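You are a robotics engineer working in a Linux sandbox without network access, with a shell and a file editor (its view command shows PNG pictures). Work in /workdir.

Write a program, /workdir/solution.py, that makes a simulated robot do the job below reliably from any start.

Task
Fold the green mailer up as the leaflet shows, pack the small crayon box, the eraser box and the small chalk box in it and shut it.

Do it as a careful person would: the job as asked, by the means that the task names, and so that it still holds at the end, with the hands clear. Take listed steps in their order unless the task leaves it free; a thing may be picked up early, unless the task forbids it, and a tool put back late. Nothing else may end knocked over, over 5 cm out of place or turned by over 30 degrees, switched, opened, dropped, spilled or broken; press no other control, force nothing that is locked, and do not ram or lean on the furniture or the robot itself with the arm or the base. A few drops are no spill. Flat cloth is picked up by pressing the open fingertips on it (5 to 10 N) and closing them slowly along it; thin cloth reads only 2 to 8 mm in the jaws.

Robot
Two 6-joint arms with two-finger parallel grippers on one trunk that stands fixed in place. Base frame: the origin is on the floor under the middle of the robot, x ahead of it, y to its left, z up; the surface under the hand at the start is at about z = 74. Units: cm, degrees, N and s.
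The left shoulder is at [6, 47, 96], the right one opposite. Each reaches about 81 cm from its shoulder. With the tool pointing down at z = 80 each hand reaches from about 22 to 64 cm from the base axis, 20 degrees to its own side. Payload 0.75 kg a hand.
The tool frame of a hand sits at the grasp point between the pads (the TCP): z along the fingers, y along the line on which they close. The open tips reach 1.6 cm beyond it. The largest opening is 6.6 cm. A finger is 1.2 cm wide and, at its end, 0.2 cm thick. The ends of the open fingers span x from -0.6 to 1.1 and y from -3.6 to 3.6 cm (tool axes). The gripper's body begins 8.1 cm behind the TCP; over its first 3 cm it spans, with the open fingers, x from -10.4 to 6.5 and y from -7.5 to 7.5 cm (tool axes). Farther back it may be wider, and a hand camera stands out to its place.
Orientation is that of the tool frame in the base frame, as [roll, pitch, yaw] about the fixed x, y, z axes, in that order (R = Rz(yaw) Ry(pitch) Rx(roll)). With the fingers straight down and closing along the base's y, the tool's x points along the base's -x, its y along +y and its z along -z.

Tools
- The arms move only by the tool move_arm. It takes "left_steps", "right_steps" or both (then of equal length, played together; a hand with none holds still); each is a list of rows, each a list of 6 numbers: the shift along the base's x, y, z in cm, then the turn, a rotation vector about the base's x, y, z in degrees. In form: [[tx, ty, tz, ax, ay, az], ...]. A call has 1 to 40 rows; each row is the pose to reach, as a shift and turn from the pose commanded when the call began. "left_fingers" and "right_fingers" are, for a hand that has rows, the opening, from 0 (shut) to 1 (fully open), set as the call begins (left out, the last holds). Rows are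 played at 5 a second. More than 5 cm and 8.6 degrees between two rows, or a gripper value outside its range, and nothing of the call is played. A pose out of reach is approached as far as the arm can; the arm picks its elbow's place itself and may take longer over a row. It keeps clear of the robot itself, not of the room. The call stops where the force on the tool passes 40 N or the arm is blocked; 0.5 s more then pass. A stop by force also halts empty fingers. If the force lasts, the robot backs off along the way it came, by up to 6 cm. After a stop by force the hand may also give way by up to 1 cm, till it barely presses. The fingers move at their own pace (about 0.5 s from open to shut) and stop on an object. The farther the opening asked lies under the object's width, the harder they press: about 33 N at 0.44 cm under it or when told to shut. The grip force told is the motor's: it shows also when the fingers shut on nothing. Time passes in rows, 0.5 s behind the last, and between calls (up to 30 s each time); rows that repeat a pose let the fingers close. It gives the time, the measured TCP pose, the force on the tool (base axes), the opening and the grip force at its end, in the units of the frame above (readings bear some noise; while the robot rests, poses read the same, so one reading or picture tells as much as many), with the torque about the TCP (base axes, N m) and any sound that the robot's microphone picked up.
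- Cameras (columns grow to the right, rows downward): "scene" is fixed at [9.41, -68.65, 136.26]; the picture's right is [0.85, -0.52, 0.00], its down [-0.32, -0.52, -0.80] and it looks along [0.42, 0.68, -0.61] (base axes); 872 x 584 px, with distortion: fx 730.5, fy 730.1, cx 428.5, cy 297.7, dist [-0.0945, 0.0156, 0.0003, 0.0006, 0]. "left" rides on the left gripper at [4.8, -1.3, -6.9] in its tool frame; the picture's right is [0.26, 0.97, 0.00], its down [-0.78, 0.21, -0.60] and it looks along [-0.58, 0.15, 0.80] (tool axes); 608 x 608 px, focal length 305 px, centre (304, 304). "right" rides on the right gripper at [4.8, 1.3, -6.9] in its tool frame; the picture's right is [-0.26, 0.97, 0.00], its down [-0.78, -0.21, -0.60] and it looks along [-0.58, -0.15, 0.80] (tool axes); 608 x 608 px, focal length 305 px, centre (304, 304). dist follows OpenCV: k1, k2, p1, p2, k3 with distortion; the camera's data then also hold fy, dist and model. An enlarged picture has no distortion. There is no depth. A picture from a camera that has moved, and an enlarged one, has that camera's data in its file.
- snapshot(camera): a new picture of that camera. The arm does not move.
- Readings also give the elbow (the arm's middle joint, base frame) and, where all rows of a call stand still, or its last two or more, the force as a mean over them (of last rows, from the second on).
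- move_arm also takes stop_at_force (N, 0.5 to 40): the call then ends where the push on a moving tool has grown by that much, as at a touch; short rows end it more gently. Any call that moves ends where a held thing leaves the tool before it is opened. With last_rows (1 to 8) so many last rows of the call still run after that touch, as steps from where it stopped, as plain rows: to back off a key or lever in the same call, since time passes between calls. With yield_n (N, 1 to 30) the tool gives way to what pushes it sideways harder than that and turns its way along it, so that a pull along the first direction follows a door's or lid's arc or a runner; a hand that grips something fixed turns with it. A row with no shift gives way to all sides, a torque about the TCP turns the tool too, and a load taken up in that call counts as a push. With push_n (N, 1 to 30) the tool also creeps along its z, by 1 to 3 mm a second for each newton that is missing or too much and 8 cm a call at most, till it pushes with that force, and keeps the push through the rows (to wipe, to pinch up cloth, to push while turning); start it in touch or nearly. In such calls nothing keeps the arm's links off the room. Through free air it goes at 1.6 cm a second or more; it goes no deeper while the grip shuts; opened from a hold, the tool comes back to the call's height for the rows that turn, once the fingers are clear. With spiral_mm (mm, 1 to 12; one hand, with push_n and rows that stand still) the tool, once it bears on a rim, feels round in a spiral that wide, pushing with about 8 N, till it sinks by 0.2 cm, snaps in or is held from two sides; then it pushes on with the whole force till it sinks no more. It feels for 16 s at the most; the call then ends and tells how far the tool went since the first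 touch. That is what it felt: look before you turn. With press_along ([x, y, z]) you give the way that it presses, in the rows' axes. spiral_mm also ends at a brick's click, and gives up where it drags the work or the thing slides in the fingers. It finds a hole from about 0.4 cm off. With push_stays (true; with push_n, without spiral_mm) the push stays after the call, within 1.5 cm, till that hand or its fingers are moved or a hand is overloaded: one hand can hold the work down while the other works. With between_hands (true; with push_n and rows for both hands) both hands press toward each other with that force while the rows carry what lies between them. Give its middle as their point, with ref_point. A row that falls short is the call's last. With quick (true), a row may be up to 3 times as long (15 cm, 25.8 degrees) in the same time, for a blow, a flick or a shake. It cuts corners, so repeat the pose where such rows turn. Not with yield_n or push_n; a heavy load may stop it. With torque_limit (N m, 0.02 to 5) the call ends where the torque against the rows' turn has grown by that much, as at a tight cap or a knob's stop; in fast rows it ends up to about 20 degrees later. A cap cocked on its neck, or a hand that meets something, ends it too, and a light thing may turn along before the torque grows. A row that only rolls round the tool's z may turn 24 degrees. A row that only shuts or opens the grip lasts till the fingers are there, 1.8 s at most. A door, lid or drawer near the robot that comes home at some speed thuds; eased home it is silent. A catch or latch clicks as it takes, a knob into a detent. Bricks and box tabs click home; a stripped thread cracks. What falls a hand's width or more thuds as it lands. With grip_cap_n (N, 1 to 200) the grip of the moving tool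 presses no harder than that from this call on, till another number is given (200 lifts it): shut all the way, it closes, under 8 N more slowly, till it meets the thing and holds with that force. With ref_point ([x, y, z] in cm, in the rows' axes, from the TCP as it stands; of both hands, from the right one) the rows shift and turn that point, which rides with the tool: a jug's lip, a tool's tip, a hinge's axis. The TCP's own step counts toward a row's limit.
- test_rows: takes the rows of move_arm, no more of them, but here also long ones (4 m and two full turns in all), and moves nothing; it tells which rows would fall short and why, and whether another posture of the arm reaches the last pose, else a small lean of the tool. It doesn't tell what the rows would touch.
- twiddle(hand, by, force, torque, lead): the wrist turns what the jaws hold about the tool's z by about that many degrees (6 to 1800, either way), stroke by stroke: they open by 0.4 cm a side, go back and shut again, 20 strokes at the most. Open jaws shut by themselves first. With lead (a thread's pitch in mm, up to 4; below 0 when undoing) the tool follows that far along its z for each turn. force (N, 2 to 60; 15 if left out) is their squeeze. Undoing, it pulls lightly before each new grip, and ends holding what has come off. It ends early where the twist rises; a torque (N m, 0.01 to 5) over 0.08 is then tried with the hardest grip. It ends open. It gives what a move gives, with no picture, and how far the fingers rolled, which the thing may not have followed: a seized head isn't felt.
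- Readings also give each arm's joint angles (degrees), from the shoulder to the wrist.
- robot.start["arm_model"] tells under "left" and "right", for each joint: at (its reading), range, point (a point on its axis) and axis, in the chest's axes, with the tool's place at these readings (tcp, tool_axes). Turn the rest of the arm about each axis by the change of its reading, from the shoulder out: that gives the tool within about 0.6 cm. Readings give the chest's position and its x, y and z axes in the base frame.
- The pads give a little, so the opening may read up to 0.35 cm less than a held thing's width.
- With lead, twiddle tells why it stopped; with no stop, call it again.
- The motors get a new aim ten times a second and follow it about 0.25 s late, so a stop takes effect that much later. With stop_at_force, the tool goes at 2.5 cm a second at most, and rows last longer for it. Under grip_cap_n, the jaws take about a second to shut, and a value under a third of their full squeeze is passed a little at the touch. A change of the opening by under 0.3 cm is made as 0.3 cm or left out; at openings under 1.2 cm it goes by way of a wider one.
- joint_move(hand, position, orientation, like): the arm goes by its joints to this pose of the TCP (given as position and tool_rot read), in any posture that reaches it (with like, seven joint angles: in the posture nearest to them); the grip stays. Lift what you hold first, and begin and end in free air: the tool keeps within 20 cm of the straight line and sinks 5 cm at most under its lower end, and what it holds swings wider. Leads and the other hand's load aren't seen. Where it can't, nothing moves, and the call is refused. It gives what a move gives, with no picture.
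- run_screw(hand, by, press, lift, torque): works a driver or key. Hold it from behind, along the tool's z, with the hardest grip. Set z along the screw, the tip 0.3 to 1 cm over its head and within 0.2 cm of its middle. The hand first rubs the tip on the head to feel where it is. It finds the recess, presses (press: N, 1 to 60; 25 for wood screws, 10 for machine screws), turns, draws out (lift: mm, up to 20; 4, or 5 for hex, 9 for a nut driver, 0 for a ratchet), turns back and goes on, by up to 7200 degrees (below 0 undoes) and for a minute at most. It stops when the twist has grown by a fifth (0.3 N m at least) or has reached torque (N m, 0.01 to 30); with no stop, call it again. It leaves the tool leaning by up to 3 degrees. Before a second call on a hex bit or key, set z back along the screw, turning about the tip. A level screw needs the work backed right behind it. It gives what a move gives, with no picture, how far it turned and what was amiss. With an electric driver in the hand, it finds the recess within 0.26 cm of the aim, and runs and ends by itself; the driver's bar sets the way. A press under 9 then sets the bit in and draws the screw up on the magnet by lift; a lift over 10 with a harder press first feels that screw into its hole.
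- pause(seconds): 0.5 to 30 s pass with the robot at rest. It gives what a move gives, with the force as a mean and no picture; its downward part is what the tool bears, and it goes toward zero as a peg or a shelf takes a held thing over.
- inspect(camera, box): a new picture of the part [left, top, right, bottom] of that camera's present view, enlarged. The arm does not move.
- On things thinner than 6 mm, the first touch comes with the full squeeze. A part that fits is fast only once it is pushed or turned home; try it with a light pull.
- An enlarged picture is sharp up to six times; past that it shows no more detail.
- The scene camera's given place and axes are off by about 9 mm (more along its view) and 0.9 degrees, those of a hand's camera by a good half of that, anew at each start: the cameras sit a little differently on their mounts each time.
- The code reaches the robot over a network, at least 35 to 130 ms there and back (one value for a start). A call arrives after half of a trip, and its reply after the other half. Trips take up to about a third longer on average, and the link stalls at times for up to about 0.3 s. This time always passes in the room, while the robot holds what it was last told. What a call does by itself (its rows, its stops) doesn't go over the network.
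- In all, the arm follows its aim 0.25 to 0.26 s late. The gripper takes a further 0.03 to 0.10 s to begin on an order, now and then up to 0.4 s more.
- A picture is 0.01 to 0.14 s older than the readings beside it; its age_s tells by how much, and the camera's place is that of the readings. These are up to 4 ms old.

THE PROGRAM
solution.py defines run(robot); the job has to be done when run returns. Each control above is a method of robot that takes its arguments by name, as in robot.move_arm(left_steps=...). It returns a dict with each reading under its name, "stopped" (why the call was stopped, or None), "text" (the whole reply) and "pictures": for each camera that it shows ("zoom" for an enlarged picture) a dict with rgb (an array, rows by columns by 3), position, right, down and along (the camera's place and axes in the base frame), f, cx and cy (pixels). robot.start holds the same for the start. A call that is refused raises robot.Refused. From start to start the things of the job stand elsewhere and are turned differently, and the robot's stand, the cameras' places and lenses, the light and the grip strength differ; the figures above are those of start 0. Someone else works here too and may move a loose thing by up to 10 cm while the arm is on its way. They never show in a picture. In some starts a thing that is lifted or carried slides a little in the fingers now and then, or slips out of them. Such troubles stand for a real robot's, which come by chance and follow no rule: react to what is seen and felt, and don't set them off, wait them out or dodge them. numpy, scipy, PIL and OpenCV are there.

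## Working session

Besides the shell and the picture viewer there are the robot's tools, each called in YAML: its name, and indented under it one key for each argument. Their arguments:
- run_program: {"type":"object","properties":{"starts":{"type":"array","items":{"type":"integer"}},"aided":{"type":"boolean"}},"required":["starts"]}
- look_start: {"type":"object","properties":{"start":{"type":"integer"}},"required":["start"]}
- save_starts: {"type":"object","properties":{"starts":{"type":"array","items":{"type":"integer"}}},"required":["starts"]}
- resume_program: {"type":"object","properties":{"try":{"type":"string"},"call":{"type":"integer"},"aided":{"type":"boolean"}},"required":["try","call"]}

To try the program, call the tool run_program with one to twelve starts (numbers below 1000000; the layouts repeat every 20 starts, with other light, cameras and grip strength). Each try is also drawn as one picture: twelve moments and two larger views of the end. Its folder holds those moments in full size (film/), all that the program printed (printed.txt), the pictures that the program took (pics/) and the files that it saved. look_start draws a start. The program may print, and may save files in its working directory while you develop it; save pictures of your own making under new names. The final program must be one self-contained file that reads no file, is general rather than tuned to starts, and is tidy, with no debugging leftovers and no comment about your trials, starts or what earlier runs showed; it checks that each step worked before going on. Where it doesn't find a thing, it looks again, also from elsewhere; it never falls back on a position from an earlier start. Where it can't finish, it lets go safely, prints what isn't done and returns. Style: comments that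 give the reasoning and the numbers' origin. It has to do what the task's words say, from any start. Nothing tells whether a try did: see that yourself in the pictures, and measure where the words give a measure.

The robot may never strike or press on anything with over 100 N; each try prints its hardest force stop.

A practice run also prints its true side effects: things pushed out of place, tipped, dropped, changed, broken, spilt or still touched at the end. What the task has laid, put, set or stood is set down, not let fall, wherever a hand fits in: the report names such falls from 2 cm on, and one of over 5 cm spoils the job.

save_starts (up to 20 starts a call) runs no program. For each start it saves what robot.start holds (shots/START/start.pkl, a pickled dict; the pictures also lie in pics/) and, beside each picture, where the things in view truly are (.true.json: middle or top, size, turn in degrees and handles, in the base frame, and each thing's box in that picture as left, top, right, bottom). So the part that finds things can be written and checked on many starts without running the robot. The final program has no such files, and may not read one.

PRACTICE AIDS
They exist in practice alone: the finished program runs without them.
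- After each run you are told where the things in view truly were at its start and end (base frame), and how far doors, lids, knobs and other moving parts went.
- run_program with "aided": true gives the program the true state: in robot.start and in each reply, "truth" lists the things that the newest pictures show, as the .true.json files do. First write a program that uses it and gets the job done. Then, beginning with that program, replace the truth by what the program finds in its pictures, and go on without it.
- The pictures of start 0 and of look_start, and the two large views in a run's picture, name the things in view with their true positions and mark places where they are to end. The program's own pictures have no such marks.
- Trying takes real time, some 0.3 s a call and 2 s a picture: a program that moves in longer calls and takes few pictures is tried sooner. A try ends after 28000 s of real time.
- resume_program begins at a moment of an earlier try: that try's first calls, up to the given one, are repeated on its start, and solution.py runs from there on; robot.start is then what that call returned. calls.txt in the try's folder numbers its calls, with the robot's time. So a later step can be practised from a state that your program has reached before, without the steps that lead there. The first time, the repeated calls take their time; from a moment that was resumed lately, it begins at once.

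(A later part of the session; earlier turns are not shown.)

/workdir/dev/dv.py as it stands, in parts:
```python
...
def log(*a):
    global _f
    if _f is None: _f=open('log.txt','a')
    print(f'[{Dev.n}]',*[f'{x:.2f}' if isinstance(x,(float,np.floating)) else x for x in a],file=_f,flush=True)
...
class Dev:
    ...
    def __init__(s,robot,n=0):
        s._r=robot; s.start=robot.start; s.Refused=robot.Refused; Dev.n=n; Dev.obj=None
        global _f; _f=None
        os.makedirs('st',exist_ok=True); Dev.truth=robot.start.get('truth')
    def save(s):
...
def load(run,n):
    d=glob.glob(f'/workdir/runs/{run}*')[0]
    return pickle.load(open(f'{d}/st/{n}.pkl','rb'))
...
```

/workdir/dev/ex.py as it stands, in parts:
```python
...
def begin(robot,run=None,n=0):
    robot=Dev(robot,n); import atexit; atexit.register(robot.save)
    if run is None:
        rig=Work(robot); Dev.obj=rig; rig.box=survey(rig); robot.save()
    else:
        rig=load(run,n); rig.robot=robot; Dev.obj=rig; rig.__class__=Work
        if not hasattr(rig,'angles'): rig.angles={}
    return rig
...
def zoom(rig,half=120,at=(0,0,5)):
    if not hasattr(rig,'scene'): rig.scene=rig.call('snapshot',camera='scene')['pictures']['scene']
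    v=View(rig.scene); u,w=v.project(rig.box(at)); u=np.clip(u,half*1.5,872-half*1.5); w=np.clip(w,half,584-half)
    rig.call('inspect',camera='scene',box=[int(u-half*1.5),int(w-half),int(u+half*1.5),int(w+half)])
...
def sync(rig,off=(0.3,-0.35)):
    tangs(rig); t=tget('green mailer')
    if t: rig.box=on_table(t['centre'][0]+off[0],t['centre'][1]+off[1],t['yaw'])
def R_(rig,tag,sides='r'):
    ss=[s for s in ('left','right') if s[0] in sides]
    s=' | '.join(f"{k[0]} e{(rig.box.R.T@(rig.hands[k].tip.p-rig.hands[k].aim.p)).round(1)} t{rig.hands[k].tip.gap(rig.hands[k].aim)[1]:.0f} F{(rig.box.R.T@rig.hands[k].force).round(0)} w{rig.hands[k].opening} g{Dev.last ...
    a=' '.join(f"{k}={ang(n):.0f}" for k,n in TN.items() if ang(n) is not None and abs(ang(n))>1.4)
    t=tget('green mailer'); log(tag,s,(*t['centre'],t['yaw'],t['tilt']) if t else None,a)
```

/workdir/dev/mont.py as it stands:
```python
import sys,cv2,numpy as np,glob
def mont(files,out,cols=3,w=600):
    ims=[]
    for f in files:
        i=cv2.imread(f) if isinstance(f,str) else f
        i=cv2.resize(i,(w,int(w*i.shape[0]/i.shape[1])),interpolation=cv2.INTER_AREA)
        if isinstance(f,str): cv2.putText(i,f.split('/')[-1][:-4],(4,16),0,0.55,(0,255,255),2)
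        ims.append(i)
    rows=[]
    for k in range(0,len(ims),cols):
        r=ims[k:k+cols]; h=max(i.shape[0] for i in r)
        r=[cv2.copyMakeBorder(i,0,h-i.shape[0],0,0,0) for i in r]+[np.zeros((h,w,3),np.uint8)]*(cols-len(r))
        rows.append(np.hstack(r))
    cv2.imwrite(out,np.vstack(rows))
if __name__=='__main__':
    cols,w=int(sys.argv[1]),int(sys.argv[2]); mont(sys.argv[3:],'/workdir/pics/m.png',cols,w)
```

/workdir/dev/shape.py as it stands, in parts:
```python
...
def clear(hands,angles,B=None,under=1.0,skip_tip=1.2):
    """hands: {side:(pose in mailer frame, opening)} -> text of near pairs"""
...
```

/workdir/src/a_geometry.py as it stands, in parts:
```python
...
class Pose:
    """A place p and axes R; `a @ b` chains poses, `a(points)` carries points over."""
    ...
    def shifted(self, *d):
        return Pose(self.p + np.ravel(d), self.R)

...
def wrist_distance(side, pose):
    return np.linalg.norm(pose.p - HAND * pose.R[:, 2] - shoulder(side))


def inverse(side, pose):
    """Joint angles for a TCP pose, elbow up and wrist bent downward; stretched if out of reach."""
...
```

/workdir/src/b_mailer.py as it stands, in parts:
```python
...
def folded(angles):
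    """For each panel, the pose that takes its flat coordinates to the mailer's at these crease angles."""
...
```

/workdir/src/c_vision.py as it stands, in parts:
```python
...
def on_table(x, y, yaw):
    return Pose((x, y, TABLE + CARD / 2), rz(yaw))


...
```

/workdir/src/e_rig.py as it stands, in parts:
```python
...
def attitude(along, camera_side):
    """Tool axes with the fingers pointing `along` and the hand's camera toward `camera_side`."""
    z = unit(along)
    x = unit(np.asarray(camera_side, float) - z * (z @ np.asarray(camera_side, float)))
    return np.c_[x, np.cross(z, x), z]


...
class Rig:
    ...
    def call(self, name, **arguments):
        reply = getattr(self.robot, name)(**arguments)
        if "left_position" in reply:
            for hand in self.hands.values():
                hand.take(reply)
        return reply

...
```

View /workdir/pics/m.png

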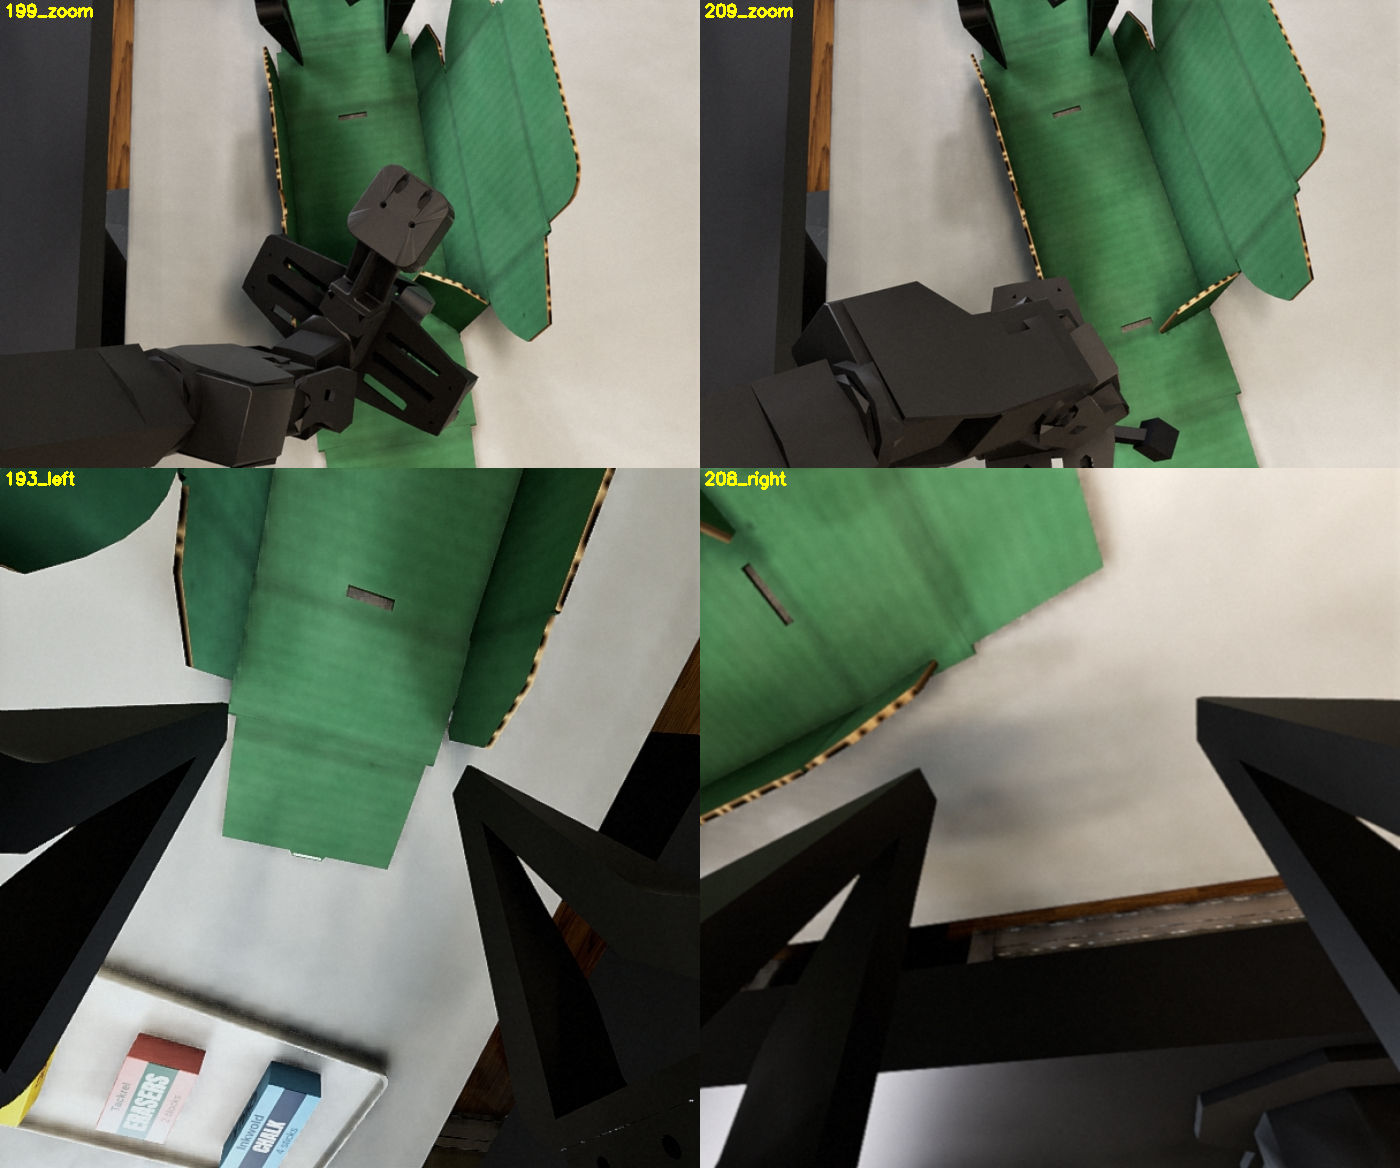

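```bash
cd /workdir; cat dev/py dev/vw.py; ls shots; ls shots/0 shots/0/pics; python3 - <<'E'
import json,glob
for s in range(20):
    T={}
    for f in glob.glob(f'/workdir/shots/{s}/pics/*.true.json'):
        d=json.load(open(f))
        for t in (d if isinstance(d,list) else d.get('things',d)):
            T[t['name']]=t
    if s==0: print([ (k,v) for k,v in T.items() if 'tray' in k or 'leaf' in k], list(T))
    g=lambda n:(T[n].get('centre') or T[n].get('middle'))[:2]+[T[n].get('yaw')] if n in T else None
    print(s,g('green mailer'),g('supply tray'),g('small crayon box'),g('eraser box'),g('small chalk box'))
E
```

```text
#!/bin/bash
cd /tmp; PYTHONPATH=$PYTHONPATH:/workdir/dev python3 "$@"
import sys; sys.path.insert(0,'/workdir/dev')
from dv import *
from f_survey import *
import json
def loadview(path):
    path=path[:-4] if path.endswith('.png') else path
    j=json.load(open(path+'.json')); j['rgb']=cv2.imread(path+'.png')[...,::-1].copy(); return View(j)
def overlay(view,pose,angles,k=1,col=(0,0,255),img=None):
    if img is None: img=cv2.resize(view.rgb[...,::-1].copy(),None,fx=k,fy=k,interpolation=cv2.INTER_CUBIC)
    poses={n:pose@p for n,p in folded(angles).items()}
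    S=edge_samples(0.2); P=np.zeros((len(S),3))
    for i,n in enumerate(NAMES):
        m=S[:,0]==i; P[m]=poses[n](np.c_[S[m,1:3],np.zeros(m.sum())])
    vis=(ray_hits(poses,view.pose.p,P-view.pose.p).min(1)>0.99)&view.shows(P)
    for u,v in view.project(P[vis]): cv2.circle(img,(int(round((u+.5)*k-.5)),int(round((v+.5)*k-.5))),1 if k>1 else 0,col,-1)
    return img
0
1
10
11
12
13
14
15
16
17
18
19
2
3
4
5
6
7
8
9
shots/0:
pics
start.pkl

shots/0/pics:
000_left.json
000_left.png
000_left.true.json
000_right.json
000_right.png
000_right.true.json
000_scene.json
000_scene.png
000_scene.true.json
[('supply tray', {'name': 'supply tray', 'centre': [40.3, 19.3, 74.5], 'size': [13.0, 28.0, 1.0], 'yaw': -132.0, 'tilt': 0, 'foot_top_z': [74.0, 75.0], 'box': [197, 7, 521, 304]})] ['green mailer', 'small crayon box', 'green mailer inside', 'eraser box', 'small chalk box', 'supply tray', 'green mailer left inner wall', 'green mailer left wall top', 'green mailer left front ear', 'green mailer left outer wall', 'green mailer front wall', 'green mailer left back ear', 'green mailer back wall', 'green mailer right front ear', 'green mailer right outer wall', 'green mailer left lid wing']
0 [36.0, -18.8, -99.0] [40.3, 19.3, -132.0] [46.8, 13.6, -129.0] [40.3, 19.3, -129.0] [34.4, 24.6, -129.0]
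1 [39.0, -4.9, -78.0] [43.1, 27.6, 66.0] [35.2, 31.2, 69.0] [43.1, 27.6, 69.0] [50.4, 24.3, 69.0]
2 [34.3, -12.4, -92.0] [39.9, 25.0, -102.0] [48.3, 23.2, -99.0] [39.9, 25.0, -99.0] [32.1, 26.8, -99.0]
3 [36.9, -20.0, -102.0] [47.4, 15.9, -30.0] [51.8, 23.3, -27.0] [47.4, 15.9, -27.0] [43.4, 8.9, -27.0]
4 [37.4, -19.4, -102.0] [39.1, 18.4, 0.0] [39.1, 27.0, 3.0] [39.1, 18.4, 3.0] [39.1, 10.4, 3.0]
5 [39.0, -13.7, -60.0] [48.7, 26.5, -36.0] [53.8, 33.5, -33.0] [48.7, 26.5, -33.0] [44.0, 20.1, -33.0]
6 [33.3, -18.8, -76.0] None [49.5, 14.7, -75.0] [41.0, 13.0, -75.0] [33.2, 11.4, -75.0]
7 [29.5, -10.8, -86.0] [35.3, 25.3, 17.0] [32.8, 33.5, 20.0] [35.3, 25.3, 20.0] [37.7, 17.7, 20.0]
8 [35.6, -13.8, -86.0] [40.9, 26.8, -63.0] [48.5, 30.7, -60.0] [40.9, 26.8, -60.0] [33.8, 23.1, -60.0]
9 [41.2, -10.5, -123.0] None [38.6, 18.8, 101.0] [47.1, 19.9, 101.0] [55.0, 21.0, 101.0]
10 [29.9, -20.5, -75.0] [35.6, 15.6, -136.0] [41.5, 9.4, -133.0] [35.6, 15.6, -133.0] [30.1, 21.4, -133.0]
11 [37.8, -23.2, -115.0] [41.7, 12.5, 104.0] [33.3, 10.4, 107.0] [41.7, 12.5, 107.0] [49.4, 14.5, 107.0]
12 [31.9, -16.0, -134.0] [44.9, 19.0, 71.0] [36.8, 21.9, 74.0] [44.9, 19.0, 74.0] [52.4, 16.4, 74.0]
13 [31.6, -14.7, -111.0] None [39.5, 16.8, 119.0] [47.3, 20.6, 119.0] [54.5, 24.1, 119.0]
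14 [33.2, -15.7, -94.0] None [46.6, 25.6, 93.0] [55.2, 25.5, 93.0] [63.2, 25.5, 93.0]
15 [39.8, -17.1, -116.0] [43.2, 22.6, 88.0] [34.6, 22.8, 91.0] [43.2, 22.6, 91.0] [51.2, 22.4, 91.0]
16 [34.5, -13.4, -51.0] [42.1, 21.3, 128.0] [35.4, 16.0, 131.0] [42.1, 21.3, 131.0] [48.4, 26.3, 131.0]
17 [37.8, -14.5, -95.0] [43.1, 21.5, -83.0] [51.7, 22.6, -80.0] [43.1, 21.5, -80.0] [35.2, 20.5, -80.0]
18 [36.1, -26.6, -58.0] [35.6, 10.0, -97.0] [44.1, 9.0, -94.0] [35.6, 10.0, -94.0] [27.6, 10.9, -94.0]
19 [39.3, -16.8, 45.0] [42.2, 19.5, 123.0] [35.0, 14.8, 126.0] [42.2, 19.5, 126.0] [48.9, 23.9, 126.0]
```

```bash
cd /workdir; cat dev/top2.py; cat > dev/lay.py <<'E'
from vw import *
L={}
for s in range(20):
    T={}
    for f in glob.glob(f'/workdir/shots/{s}/pics/*.true.json'):
        for t in json.load(open(f)): T[t['name']]=t
    e=T['eraser box']; m=T['green mailer']
    L[s]=dict(tray=Pose((*e['centre'][:2],0),rz(e['yaw']-3)),box=on_table(*m['centre'][:2],m['yaw']),T=T)
def tray_pts(s):
    g=np.stack(np.meshgrid(np.linspace(-6.5,6.5,27),np.linspace(-14,14,57)),-1).reshape(-1,2)
    return L[s]['tray'](np.c_[g,np.zeros(len(g))])
if __name__=='__main__':
  for s in range(20):
    P=tray_pts(s); out=[]
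    for x0,yaw in ((32,-90),(36,-90),(40,-90),(34,-75),(36,-60),(34,-105)):
        for y0 in np.arange(5,-30,-0.5):
            q=on_table(x0,y0,yaw).inv()(P)
            if not ((np.abs(q[:,1])<5.5)&(np.abs(q[:,0])<22.2)).any() and not ((np.abs(q[:,1])<11.5)&(np.abs(q[:,0])<14.3)).any(): break
        out.append(y0)
    print(s,out)
E
dev/py /workdir/dev/lay.py
```

```text
from vw import *
from mont import mont
ims=[]
for s in range(20):
    v=loadview(f'/workdir/shots/{s}/pics/000_scene')
    k=3.6
    X,Y=np.meshgrid(np.arange(85,10,-1/k),np.arange(45,-60,-1/k),indexing='ij')
    P=np.stack([X,Y,np.full_like(X,74.1)],-1); uv=v.project(P).astype(np.float32)
    im=cv2.remap(v.rgb[...,::-1].copy(),uv[...,0],uv[...,1],cv2.INTER_LINEAR)
    def px(p): return (int((45-p[1])*k),int((85-p[0])*k))
    T={t['name']:t for t in json.load(open(f'/workdir/shots/{s}/pics/000_scene.true.json'))['things']}
    for c in ('left','right'):
        for t in json.load(open(f'/workdir/shots/{s}/pics/000_{c}.true.json'))['things']: T.setdefault(t['name'],t)
    m=T.get('green mailer')
    if m:
        B=on_table(*m['centre'][:2],m['yaw'])
        for p in PANELS.values():
            cv2.polylines(im,[np.array([px(B((x,y,0))) for x,y in p['outline']])],True,(0,255,255),1)
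    t=T.get('supply tray')
    if t:
        B=on_table(*t['centre'][:2],t['yaw']); a,b=t['size'][0]/2,t['size'][1]/2
        cv2.polylines(im,[np.array([px(B((x,y,0))) for x,y in ((a,b),(a,-b),(-a,-b),(-a,b))])],True,(255,0,255),1)
    for x in (17,36,62): cv2.line(im,px((x,45)),px((x,-60)),(0,0,255),1)
    cv2.line(im,px((10,0)),px((85,0)),(0,0,255),1)
    cv2.putText(im,f"{s}: {m['centre'][:2]} {m['yaw']}" if m else str(s),(4,16),0,0.5,(255,255,0),2)
    ims.append(im)
mont(ims,'/workdir/pics/m.png',4,378)Traceback (most recent call last):
  File "/workdir/dev/lay.py", line 6, in <module>
    for t in json.load(open(f)): T[t['name']]=t
                                   ~^^^^^^^^
TypeError: string indices must be integers, not 'str'
```

```bash
cd /workdir; sed -i "s/for t in json.load(open(f)): T/for t in json.load(open(f))['things']: T/" dev/lay.py; dev/py /workdir/dev/lay.py | sed 's/np.float64//g'; dev/py /workdir/dev/top2.py
```

```text
0 [(-9.5), (-12.5), (-16.5), (-7.0), (-6.5), (-14.0)]
1 [(0.5), (-1.0), (-3.0), (1.5), (4.0), (-0.5)]
2 [(-3.5), (-4.5), (-5.5), (-3.0), (-1.5), (-3.5)]
3 [(-17.0), (-19.0), (-21.5), (-13.5), (-13.5), (-19.0)]
4 [(-18.0), (-18.0), (-18.0), (-18.5), (-14.0), (-18.5)]
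5 [(-5.0), (-8.0), (-11.0), (-2.5), (-2.0), (-8.5)]
6 [(-18.5), (-18.5), (-17.5), (-18.5), (-18.5), (-18.0)]
7 [(-12.5), (-12.5), (-12.0), (-13.0), (-6.5), (-12.5)]
8 [(-8.0), (-8.0), (-6.0), (-8.0), (-4.5), (-7.0)]
9 [(-11.0), (-11.0), (-11.0), (-9.5), (-6.0), (-11.5)]
10 [(-18.0), (-21.5), (-21.5), (-16.0), (-15.5), (-20.5)]
11 [(-19.5), (-19.5), (-18.5), (-19.5), (-19.5), (-19.0)]
12 [(-7.5), (-9.0), (-10.5), (-7.0), (-4.5), (-8.0)]
13 [(-13.5), (-14.0), (-14.0), (-7.5), (-9.0), (-13.5)]
14 [(4.5), (-3.5), (-3.5), (2.0), (5.0), (-2.5)]
15 [(-6.0), (-6.5), (-6.5), (-6.5), (-5.5), (-6.5)]
16 [(-15.0), (-15.0), (-15.0), (-13.5), (-8.5), (-15.5)]
17 [(-9.0), (-9.0), (-8.5), (-9.5), (-8.5), (-9.0)]
18 [(-19.0), (-19.5), (-20.0), (-19.5), (-18.0), (-19.5)]
19 [(-16.0), (-16.0), (-15.5), (-16.0), (-9.0), (-16.5)]
```

View /workdir/pics/m.png

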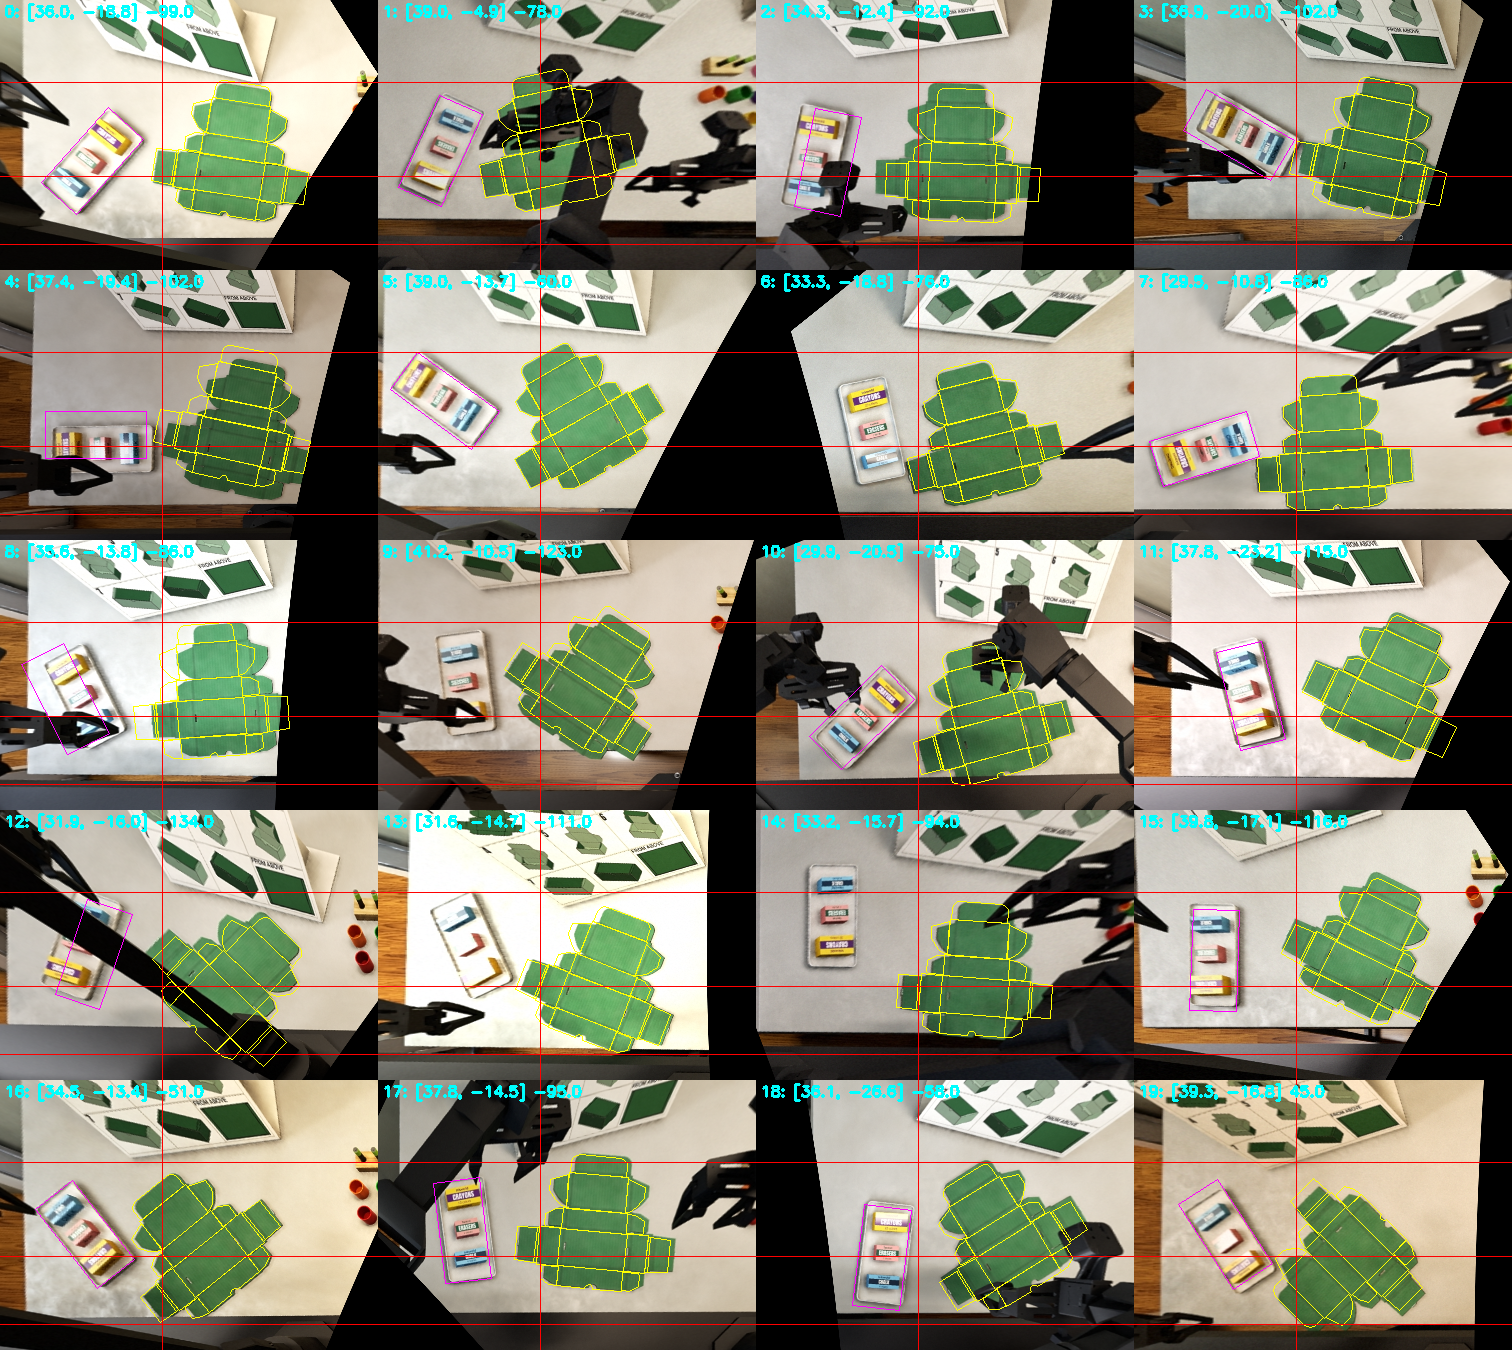

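```bash
cd /workdir; cat > /tmp/e1.py <<'E'
from shape import *
from g_work import *
def earfork(name,A,e,psi,f,x=12.0,r=3.0):
    s=1 if name[-1]=='R' else -1; t=1 if name[3]=='B' else -1
    u=vec(s*cos(psi),t*sin(psi),0); v=vec(s*sin(psi),-t*cos(psi),0)
    return folded({**A,name:e})[name]@Pose((s*x,t*(5.15+r),0),attitude(-u,f*v))
def q(side,B,T):
    tool=B@T@NOMINAL_TIP.inv(); return f'd{wrist_distance(side,tool):.0f} {inverse(side,tool)[3:].round()}'
A={'front':86,'back':82}
for B in (on_table(36,-13.6,-87),on_table(36,-20,-90)):
  print('B',B.p)
  for name,psi,f in (('earFR',102,-1),('earFR',90,1),('earBR',47,-1),('earBR',47,1),('earFL',90,1),('earFL',90,-1),('earBL',47,1),('earBL',47,-1)):
    print(name,psi,f)
    for e in (0,45,90,130):
        T=earfork(name,A,e,psi,f)
        print('   ',e,q('right',B,T),'|',q('left',B,T) if name[-1]=='L' else '','|',clear({'right':(T,0.3)},{**A,name:e},skip_tip=1.2,under=0.8).replace('r.','').replace('f-1-'+name,'').replace('f+1-'+name,''))
E
dev/py /tmp/e1.py
```

```text
B [ 36.   -13.6   74.14]
earFR 102 -1
    0 d35 [-16.  45. 147.] |  | :0.1 :0.1
    45 d34 [-25.  37. 110.] |  | :0.1 :0.1
    90 d33 [-25.  27.  66.] |  | :0.1 :0.1
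    130 d33 [-9. 21. 10.] |  | :0.1 f+1-front:-0.1 :0.1
earFR 90 1
    0 d32 [ -5.  33. -47.] |  | :0.1 :0.1
    45 d34 [ -4.  35. -94.] |  | :0.1 :0.1
    90 d36 [  -4.   37. -137.] |  | :0.1 :0.1
    130 d36 [  -4.   38. -174.] |  | f-1-front:0.1 :0.1 :0.1
earBR 47 -1
    0 d40 [58. 55. 57.] |  | :0.1 :0.1
    45 d29 [116.  21.  46.] |  | :0.1 :0.1
    90 d31 [-84.  25. -56.] |  | :0.1 :0.1
    130 d43 [-44.  59. -60.] |  | :0.1 :0.1
earBR 47 1
    0 d40 [  58.   55. -122.] |  | :0.1 :0.1
    45 d29 [ 113.   20. -131.] |  | :0.1 :0.1
    90 d32 [-82.  25. 121.] |  | :0.1 :0.1
    130 d43 [-44.  59. 119.] |  | :0.1 :0.1 rail-lid:0.6 d405-tuck:0.6
earFL 90 1
    0 d50 [ -4.  57. 152.] | d54 [ -4.  65. -20.] | :0.1 :0.1
    45 d50 [  -4.   57. -165.] | d56 [ -4.  68. -67.] | :0.1 :0.1
    90 d49 [  -4.   55. -122.] | d58 [  -4.   74. -112.] | :0.1 :0.1
    130 d48 [ -4.  53. -82.] | d59 [  -4.   78. -151.] | :0.1 f+1-front:0.1 :0.1
earFL 90 -1
    0 d51 [ -4.  58. -27.] | d54 [ -4.  64. 160.] | :0.1 :0.1
    45 d51 [-4. 58. 15.] | d55 [ -4.  68. 113.] | :0.1 :0.1
    90 d50 [-4. 56. 58.] | d58 [-4. 75. 67.] | :0.1 :0.1 d405-lid:-0.0 d405-tuck:-0.1 d405-wingL:0.6
    130 d47 [-4. 52. 97.] | d60 [-4. 81. 28.] | f-1-front:0.3 :0.1 :0.1
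earBL 47 1
    0 d71 [-22. 126. 136.] | d50 [ 61.  39. -86.] | :0.1 :0.1
    45 d60 [-34.  96. 107.] | d46 [-28.  12.  44.] | :0.1 :0.1
    90 d46 [-49.  42.  97.] | d56 [-39.  61.  90.] | :0.1 :0.1
    130 d39 [-41.   2.  51.] | d68 [-34. 106. 105.] | :0.1 :0.1 rail-lid:0.6 d405-tuck:0.6
earBL 47 -1
    0 d71 [-21. 126. -44.] | d49 [62. 39. 92.] | :0.1 :0.1
    45 d60 [-34.  97. -73.] | d46 [ -32.   11. -132.] | :0.1 :0.1
    90 d46 [-50.  42. -81.] | d56 [-39.  60. -89.] | :0.1 :0.1
    130 d39 [-90.   1. -80.] | d68 [-33. 106. -74.] | :0.1 :0.1
B [ 36.   -20.    74.14]
earFR 102 -1
    0 d30 [-19.  40. 145.] |  | :0.1 :0.1
    45 d29 [-29.  32. 110.] |  | :0.1 :0.1
    90 d29 [-28.  22.  65.] |  | :0.1 :0.1
    130 d28 [-7. 16.  4.] |  | :0.1 f+1-front:-0.1 :0.1
earFR 90 1
    0 d28 [ -5.  29. -52.] |  | :0.1 :0.1
    45 d30 [ -4.  31. -99.] |  | :0.1 :0.1
    90 d32 [  -4.   33. -142.] |  | :0.1 :0.1
    130 d32 [  -5.   33. -178.] |  | f-1-front:0.1 :0.1 :0.1
earBR 47 -1
    0 d38 [55. 56. 52.] |  | :0.1 :0.1
    45 d26 [112.  25.  41.] |  | :0.1 :0.1
    90 d27 [-100.   23.  -43.] |  | :0.1 :0.1
    130 d38 [-48.  53. -55.] |  | :0.1 :0.1
earBR 47 1
    0 d38 [  55.   57. -127.] |  | :0.1 :0.1
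    45 d26 [ 110.   25. -136.] |  | :0.1 :0.1
    90 d27 [-98.  22. 134.] |  | :0.1 :0.1
    130 d38 [-48.  53. 124.] |  | :0.1 :0.1 rail-lid:0.6 d405-tuck:0.6
earFL 90 1
    0 d45 [ -5.  49. 152.] | d60 [ -4.  83. -22.] | :0.1 :0.1
    45 d45 [  -4.   50. -166.] | d62 [ -4.  91. -69.] | :0.1 :0.1
    90 d44 [  -4.   48. -123.] | d64 [  -4.   91. -114.] | :0.1 :0.1
    130 d43 [ -5.  46. -83.] | d65 [  -4.   91. -153.] | :0.1 f+1-front:0.1 :0.1
earFL 90 -1
    0 d46 [ -4.  50. -28.] | d59 [ -4.  80. 158.] | :0.1 :0.1
    45 d46 [-4. 51. 14.] | d61 [ -4.  91. 110.] | :0.1 :0.1
    90 d45 [-4. 49. 56.] | d64 [-4. 91. 65.] | :0.1 :0.1 d405-lid:-0.0 d405-tuck:-0.1 d405-wingL:0.6
    130 d43 [-4. 46. 96.] | d65 [-4. 91. 27.] | f-1-front:0.3 :0.1 :0.1
earBL 47 1
    0 d66 [-22. 126. 135.] | d55 [ 50.  45. -71.] | :0.1 :0.1
    45 d55 [-34.  82. 116.] | d52 [-15.  21.  30.] | :0.1 :0.1
    90 d41 [-56.  37. 105.] | d61 [-33.  79.  74.] | :0.1 :0.1
    130 d35 [ 171.    5. -163.] | d73 [-34. 105. 104.] | :0.1 :0.1 rail-lid:0.6 d405-tuck:0.6
earBL 47 -1
    0 d66 [-22. 125. -45.] | d55 [ 51.  44. 107.] | :0.1 :0.1
    45 d55 [-34.  82. -64.] | d52 [ -16.   20. -148.] | :0.1 :0.1
    90 d41 [-57.  37. -73.] | d61 [ -34.   79. -105.] | :0.1 :0.1
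    130 d34 [174.   6.  14.] | d74 [-34. 105. -75.] | :0.1 :0.1
```

```bash
cd /workdir; cat > solution.py <<'E'
import sys; sys.path.insert(0,'/workdir/dev')
from ex import *
def run(robot):
    rig=begin(robot,'032',158)
    zoom(rig,80,(8,-2,3)); sync(rig); R_(rig,'start','lr'); log(rig.angles)
    lean=ry(40)@CAM_RIGHT
    def push(name,e,yaw):
        s=1 if 'B' in name else -1
        P=folded({**rig.angles,name:e})[name]
        return Pose(P((12.3,s*8.3,-0.5)),rz(yaw)@lean)
    p=push('earFR',-35,0)
    rig.go({'right':[rig.at('right').shifted(2,0,5),p.shifted(0,0,5),p]},free=True); R_(rig,'pre'); zoom(rig,80,(8,-2,3))
    for e in (-10,10,30):
        rig.go({'right':push('earFR',e,0)},step=1.5); R_(rig,f'e{e}')
    zoom(rig,80,(8,-2,3))
    rig.go({'right':p},step=1.5,free=True); R_(rig,'back')
    H=Pose((-5,-1,CARD/2),ry(-30)@CAM_RIGHT)
    rig.go({'left':[rig.at('left').shifted(0,0,2),rig.at('left').shifted(0,0,8)]},free=True)
    sync(rig)
    rig.go({'left':[H.shifted(-3,0,6),H.shifted(0,0,1)]},fingers={'left':0},free=True)
    rig.go({'left':H.shifted(0,0,-1.0)},step=1); R_(rig,'hold','l')
    for e in (10,30,60):
        rig.go({'right':push('earFR',e,0)},step=1.5); R_(rig,f'e{e}')
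    rig.go({'right':[push('earFR',e,y) for e,y in ((90,-10),(115,-15),(138,-15))]},step=1.5); R_(rig,'pushed','lr'); zoom(rig,80,(8,-2,3))
    rig.call('pause',seconds=4)
    rig.go({'right':[push('earFR',e,y) for e,y in ((110,-15),(85,-10),(55,-5))]},step=1.5,free=True); R_(rig,'back','lr')
    rig.go({'right':rig.at('right').shifted(8,0,6)},free=True); zoom(rig,80,(8,-2,3)); R_(rig,'end')
E
```

```text
(no output)
```

resume_program:
  try: "032_start2"
  call: 158
  aided: true

```text
start 2: the program crashed; ended at 448 s after 1 calls; force stops 0; side effects: kit mailer left side is still touched; picture: runs/033_start2/film.png
truly, at the start (base frame, cm): green mailer middle [34.3, -12.4, 74.1], turned -92.0 degrees; small crayon box middle [48.3, 23.2, 75.2], turned -99.0 degrees; green mailer inside top [34.7, -12.4, 74.3], turned -92.0 degrees; eraser box middle [39.9, 25.0, 75.2], turned -99.0 degrees; small chalk box middle [32.1, 26.8, 75.2], turned -99.0 degrees; green mailer left front ear middle [26.8, -0.9, 74.1], turned to -0.0 degrees (shut 90.0, open 0.0); green mailer front wall middle [26.3, -12.2, 74.1], turned to 0.0 degrees (shut 90.0, open 0.0); green mailer left outer wall middle [34.7, -0.1, 74.1], turned to -0.0 degrees (shut 90.0, open 0.0); green mailer left wall top middle [34.8, 3.1, 74.1], turned to -0.0 degrees (shut 90.0, open 0.0); green mailer left inner wall middle [34.9, 6.2, 74.1], turned to -0.0 degrees (shut 90.0, open 0.0); green mailer left back ear middle [42.6, -1.4, 74.1], turned to 0.0 degrees (shut 90.0, open 0.0); green mailer back wall middle [42.4, -12.6, 74.1], turned to -0.0 degrees (shut 90.0, open 0.0); green mailer right front ear middle [26.1, -23.4, 74.1], turned to -0.0 degrees (shut 90.0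, open 0.0); green mailer right outer wall middle [34.0, -24.6, 74.1], turned to -0.0 degrees (shut 90.0, open 0.0); supply tray middle [39.9, 25.0, 74.5], turned -102.0 degrees; green mailer right wall top middle [33.9, -27.9, 74.1], turned to -0.0 degrees (shut 90.0, open 0.0)
truly, at the end (base frame, cm): green mailer middle [36.1, -14.0, 74.2], turned -87.0 degrees; small crayon box middle [48.3, 23.2, 75.2], turned -99.0 degrees; green mailer inside top [36.5, -14.0, 74.3], turned -87.0 degrees; eraser box middle [39.9, 25.0, 75.2], turned -99.0 degrees; small chalk box middle [32.1, 26.8, 75.2], turned -99.0 degrees; green mailer left wall top middle [35.3, 1.5, 74.1], turned to 0.7 degrees (shut 90.0, open 0.0); green mailer left outer wall middle [35.4, -1.8, 74.1], turned to -0.1 degrees (shut 90.0, open 0.0); green mailer right back ear middle [40.7, -23.4, 77.5], turned to 74.1 degrees (shut 90.0, open 0.0); green mailer left inner wall middle [35.1, 4.6, 74.2], turned to -0.0 degrees (shut 90.0, open 0.0); green mailer right outer wall middle [36.7, -26.2, 74.2], turned to 0.3 degrees (shut 90.0, open 0.0); green mailer left front ear middle [29.9, -3.1, 76.9], turned to -4.7 degrees (shut 90.0, open 0.0); green mailer right wall top middle [36.9, -29.5, 74.2], turned to 0.0 degrees (shut 90.0, open 0.0); green mailer left back ear middle [41.7, -2.5, 76.7], turned to -1.1 degrees (shut 90.0, open 0.0); green mailer right lid wing middle [45.7, -23.8, 84.3], turned to 0.4 degrees (shut 90.0, open 0.0); green mailer right inner wall middle [37.1, -32.6, 74.2], turned to -0.1 degrees (shut 90.0, open 0.0); green mailer right front ear middle [31.1, -25.5, 76.9], turned to -4.7 degrees (shut 90.0, open 0.0)
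truly, parts that move: green mailer left front ear turns from 90 (shut) to 0 (open) degrees: -0 at the start, -4.7 to -0 on the way, -4.7 at the end; green mailer front wall turns from 90 (shut) to 0 (open) degrees: 0 at the start, 0 to 85.2 on the way, 85.2 at the end; green mailer left outer wall turns from 90 (shut) to 0 (open) degrees: -0 at the start, -0.1 to 0.1 on the way, -0.1 at the end; green mailer left wall top turns from 90 (shut) to 0 (open) degrees: -0 at the start, -0 to 0.7 on the way, 0.7 at the end; green mailer left inner wall turns from 90 (shut) to 0 (open) degrees: -0 at the start, -0.1 to -0 on the way, -0 at the end; green mailer left back ear turns from 90 (shut) to 0 (open) degrees: 0 at the start, -5.5 to 0.3 on the way, -1.1 at the end; green mailer back wall turns from 90 (shut) to 0 (open) degrees: -0 at the start, -0 to 138.3 on the way, 68.9 at the end; green mailer right front ear turns from 90 (shut) to 0 (open) degrees: -0 at the start, -4.7 to -0 on the way, -4.7 at the end
Traceback (most recent call last):
  File "solution.py", line 5, in run
    zoom(rig,80,(8,-2,3)); sync(rig); R_(rig,'start','lr'); log(rig.angles)
                                      ~~^^^^^^^^^^^^^^^^^^
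  File "/workdir/dev/ex.py", line 36, in R_
    s=' | '.join(f"{k[0]} e{(rig.box.R.T@(rig.hands[k].tip.p-rig.hands[k].aim.p)).round(1)} t{rig.hands[k].tip.gap(rig.hands[k].aim)[1]:.0f} F{(rig.box.R.T@rig.hands[k].force).round(0)} w{rig.hands[k].opening} g{Dev.last[k+'_gripper_force']:.0f}" for k in ss)
  File "/workdir/dev/ex.py", line 36, in <genexpr>
    s=' | '.join(f"{k[0]} e{(rig.box.R.T@(rig.hands[k].tip.p-rig.hands[k].aim.p)).round(1)} t{rig.hands[k].tip.gap(rig.hands[k].aim)[1]:.0f} F{(rig.box.R.T@rig.hands[k].force).round(0)} w{rig.hands[k].opening} g{Dev.last[k+'_gripper_force']:.0f}" for k in ss)
                                                                                                                                                                                                                    ~~~~~~~~^^^^^^^^^^^^^^^^^^^^
TypeError: 'NoneType' object is not subscriptable
```

```bash
cd /workdir; dev/lg; d=$(ls -d runs/[0-9]* | tail -1); python3 dev/mont.py 3 480 $d/pics/*zoom.png
```

```text
033_start2sed: can't read 033_start2/log.txt: No such file or directory
```

View /workdir/pics/m.png

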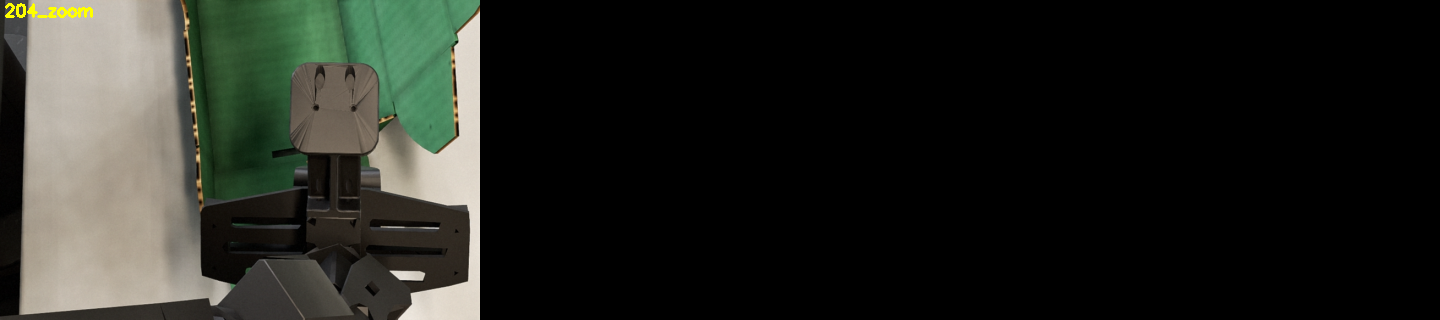

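```bash
cd /workdir; sed -i "s/os.makedirs('st',exist_ok=True); Dev.truth=robot.start.get('truth')/os.makedirs('st',exist_ok=True); Dev.truth=robot.start.get('truth'); Dev.last=robot.start/" dev/dv.py
```

```text
(no output)
```

resume_program:
  try: "032_start2"
  call: 158
  aided: true

```text
start 2: the program ran to its end; ended at 476 s after 20 calls; force stops 0; side effects: kit mailer is still touched; picture: runs/034_start2/film.png
truly, at the start (base frame, cm): green mailer middle [34.3, -12.4, 74.1], turned -92.0 degrees; small crayon box middle [48.3, 23.2, 75.2], turned -99.0 degrees; green mailer inside top [34.7, -12.4, 74.3], turned -92.0 degrees; eraser box middle [39.9, 25.0, 75.2], turned -99.0 degrees; small chalk box middle [32.1, 26.8, 75.2], turned -99.0 degrees; green mailer left front ear middle [26.8, -0.9, 74.1], turned to -0.0 degrees (shut 90.0, open 0.0); green mailer front wall middle [26.3, -12.2, 74.1], turned to 0.0 degrees (shut 90.0, open 0.0); green mailer left outer wall middle [34.7, -0.1, 74.1], turned to -0.0 degrees (shut 90.0, open 0.0); green mailer left wall top middle [34.8, 3.1, 74.1], turned to -0.0 degrees (shut 90.0, open 0.0); green mailer left inner wall middle [34.9, 6.2, 74.1], turned to -0.0 degrees (shut 90.0, open 0.0); green mailer left back ear middle [42.6, -1.4, 74.1], turned to 0.0 degrees (shut 90.0, open 0.0); green mailer back wall middle [42.4, -12.6, 74.1], turned to -0.0 degrees (shut 90.0, open 0.0); green mailer right front ear middle [26.1, -23.4, 74.1], turned to -0.0 degrees (shut 90.0, open 0.0); green mailer right outer wall middle [34.0, -24.6, 74.1], turned to -0.0 degrees (shut 90.0, open 0.0); supply tray middle [39.9, 25.0, 74.5], turned -102.0 degrees; green mailer right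 wall top middle [33.9, -27.9, 74.1], turned to -0.0 degrees (shut 90.0, open 0.0)
truly, at the end (base frame, cm): green mailer middle [37.2, -14.3, 74.1], turned -80.0 degrees; small crayon box middle [48.3, 23.2, 75.2], turned -99.0 degrees; green mailer inside top [37.6, -14.2, 74.3], turned -80.0 degrees; eraser box middle [39.9, 25.0, 75.2], turned -99.0 degrees; small chalk box middle [32.1, 26.8, 75.2], turned -99.0 degrees; green mailer left outer wall middle [35.0, -2.3, 74.2], turned to 0.2 degrees (shut 90.0, open 0.0); green mailer left front ear middle [29.8, -4.3, 76.9], turned to -4.7 degrees (shut 90.0, open 0.0); green mailer front wall middle [32.0, -15.3, 77.0], turned to 85.9 degrees (shut 90.0, open 0.0); green mailer left back ear middle [41.3, -2.1, 76.7], turned to -1.1 degrees (shut 90.0, open 0.0); green mailer back wall middle [43.3, -13.2, 76.9], turned to 69.0 degrees (shut 90.0, open 0.0); green mailer left wall top middle [34.4, 0.9, 74.2], turned to 0.6 degrees (shut 90.0, open 0.0); green mailer right front ear middle [34.1, -26.3, 76.9], turned to 2.3 degrees (shut 90.0, open 0.0); green mailer left inner wall middle [33.9, 4.0, 74.2], turned to -0.0 degrees (shut 90.0, open 0.0); green mailer right inner wall middle [40.6, -32.6, 74.2], turned to 0.0 degrees (shut 90.0, open 0.0); green mailer right wall top middle [40.0, -29.5, 74.2], turned to 0.8 degrees (shut 90.0, open 0.0); green mailer left lid wing middle [44.3, -2.5, 84.3], turned to 0.2 degrees (shut 90.0, open 0.0)
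truly, parts that move: green mailer left front ear turns from 90 (shut) to 0 (open) degrees: -0 at the start, -4.7 to -0 on the way, -4.7 at the end; green mailer front wall turns from 90 (shut) to 0 (open) degrees: 0 at the start, 0 to 106.8 on the way, 85.9 at the end; green mailer left outer wall turns from 90 (shut) to 0 (open) degrees: -0 at the start, -0.1 to 0.3 on the way, 0.2 at the end; green mailer left wall top turns from 90 (shut) to 0 (open) degrees: -0 at the start, -0 to 0.7 on the way, 0.6 at the end; green mailer left inner wall turns from 90 (shut) to 0 (open) degrees: -0 at the start, -0 to -0 on the way, -0 at the end; green mailer left back ear turns from 90 (shut) to 0 (open) degrees: 0 at the start, -1.1 to 0 on the way, -1.1 at the end; green mailer back wall turns from 90 (shut) to 0 (open) degrees: -0 at the start, -0 to 69 on the way, 69 at the end; green mailer right front ear turns from 90 (shut) to 0 (open) degrees: -0 at the start, -4.7 to 15.1 on the way, 2.3 at the end
```

```bash
cd /workdir; dev/lg; d=$(ls -d runs/[0-9]* | tail -1); python3 dev/mont.py 3 480 $d/pics/*zoom.png
```

```text
034_start2
[159] start l e[0.5 0.2 1.] t1 F[-4. -2. 14.] w6.59 g0 | r e[0. 0. 0.] t0 F[-0. -4. 1.] w0.0 g26 (36.1, -14.0, 74.2, -87.0, 0) earFL=-5 earFR=-5 earBR=74
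[159] {'front': np.float64(87.86932449019244), 'back': np.float64(79.99032818683914), 'earFL': -4.7, 'topL': 0.7, 'innerL': -0.0, 'earFR': -4.7, 'earBR': 74.1, 'outerR': 0.3, 'topR': 0.0, 'innerR': -0.1, 'wingR': 0.4, 'outerL': -0
[160] pre r e[0. 0. 0.] t0 F[1. -1. 3.] w0.0 g26 (36.1, -14.0, 74.2, -87.0, 0) front=85 earFL=-5 earFR=-5 earBR=74
[162] e-10 r e[0.1 -0. -0.1] t0 F[-0. -3. 1.] w0.0 g26 (36.1, -14.0, 74.2, -87.0, 0) earFL=-5 earFR=-2 earBR=74
[163] e10 r e[0.1 -0.1 -0.1] t0 F[-1. -4. 2.] w0.0 g26 (36.1, -14.0, 74.2, -87.0, 0) earFL=-5 earFR=6 earBR=74
[164] e30 r e[0.2 -0.1 -0.2] t0 F[1. -4. 1.] w0.0 g26 (36.1, -14.0, 74.2, -87.0, 0) earFL=-5 earFR=15 earBR=74
[166] back r e[0. 0. 0.] t0 F[1. 2. -1.] w0.0 g26 (36.1, -14.0, 74.2, -87.0, 0) front=86 earFL=-5 earBR=74
[169] hold l e[0.5 0.4 1.2] t1 F[-6. -2. 9.] w0.0 g26 (36.3, -14.3, 74.1, -87.0, 0) front=86 back=69 earFL=-5 earBR=74
[170] e10 r e[-0.1 0.1 0.1] t0 F[-0. -3. 2.] w0.0 g26 (36.4, -14.3, 74.1, -86.0, 0) front=89 back=69 earFL=-5 earBR=74
[171] e30 r e[0.1 0. -0.] t0 F[1. -5. 2.] w0.0 g26 (36.4, -14.3, 74.1, -86.0, 0) front=98 back=69 earFL=-5 earBR=74
[172] e60 r e[0.2 -0.1 -0.] t1 F[4. -4. 2.] w0.0 g26 (36.7, -14.3, 74.2, -84.0, 0) front=107 back=69 earFL=-5 earBR=74
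[173] pushed l e[0.6 0.7 1.2] t2 F[-4. -1. 8.] w0.0 g26 | r e[-0. -0.2 0.1] t0 F[-1. 3. -2.] w0.0 g26 (37.0, -14.3, 74.1, -81.0, 0) front=103 back=69 earFL=-5 earBR=74
[176] back l e[0.7 0.7 1.2] t2 F[-4. -0. 7.] w0.0 g26 | r e[0. 0. 0.] t0 F[-2. 0. 1.] w0.0 g26 (37.2, -14.3, 74.1, -80.0, 0) front=92 back=69 earFL=-5 earFR=2 earBR=74
[178] end r e[0. 0. 0.] t0 F[-1. 0. -3.] w0.0 g26 (37.2, -14.3, 74.1, -80.0, 0) front=86 back=69 earFL=-5 earFR=2
```

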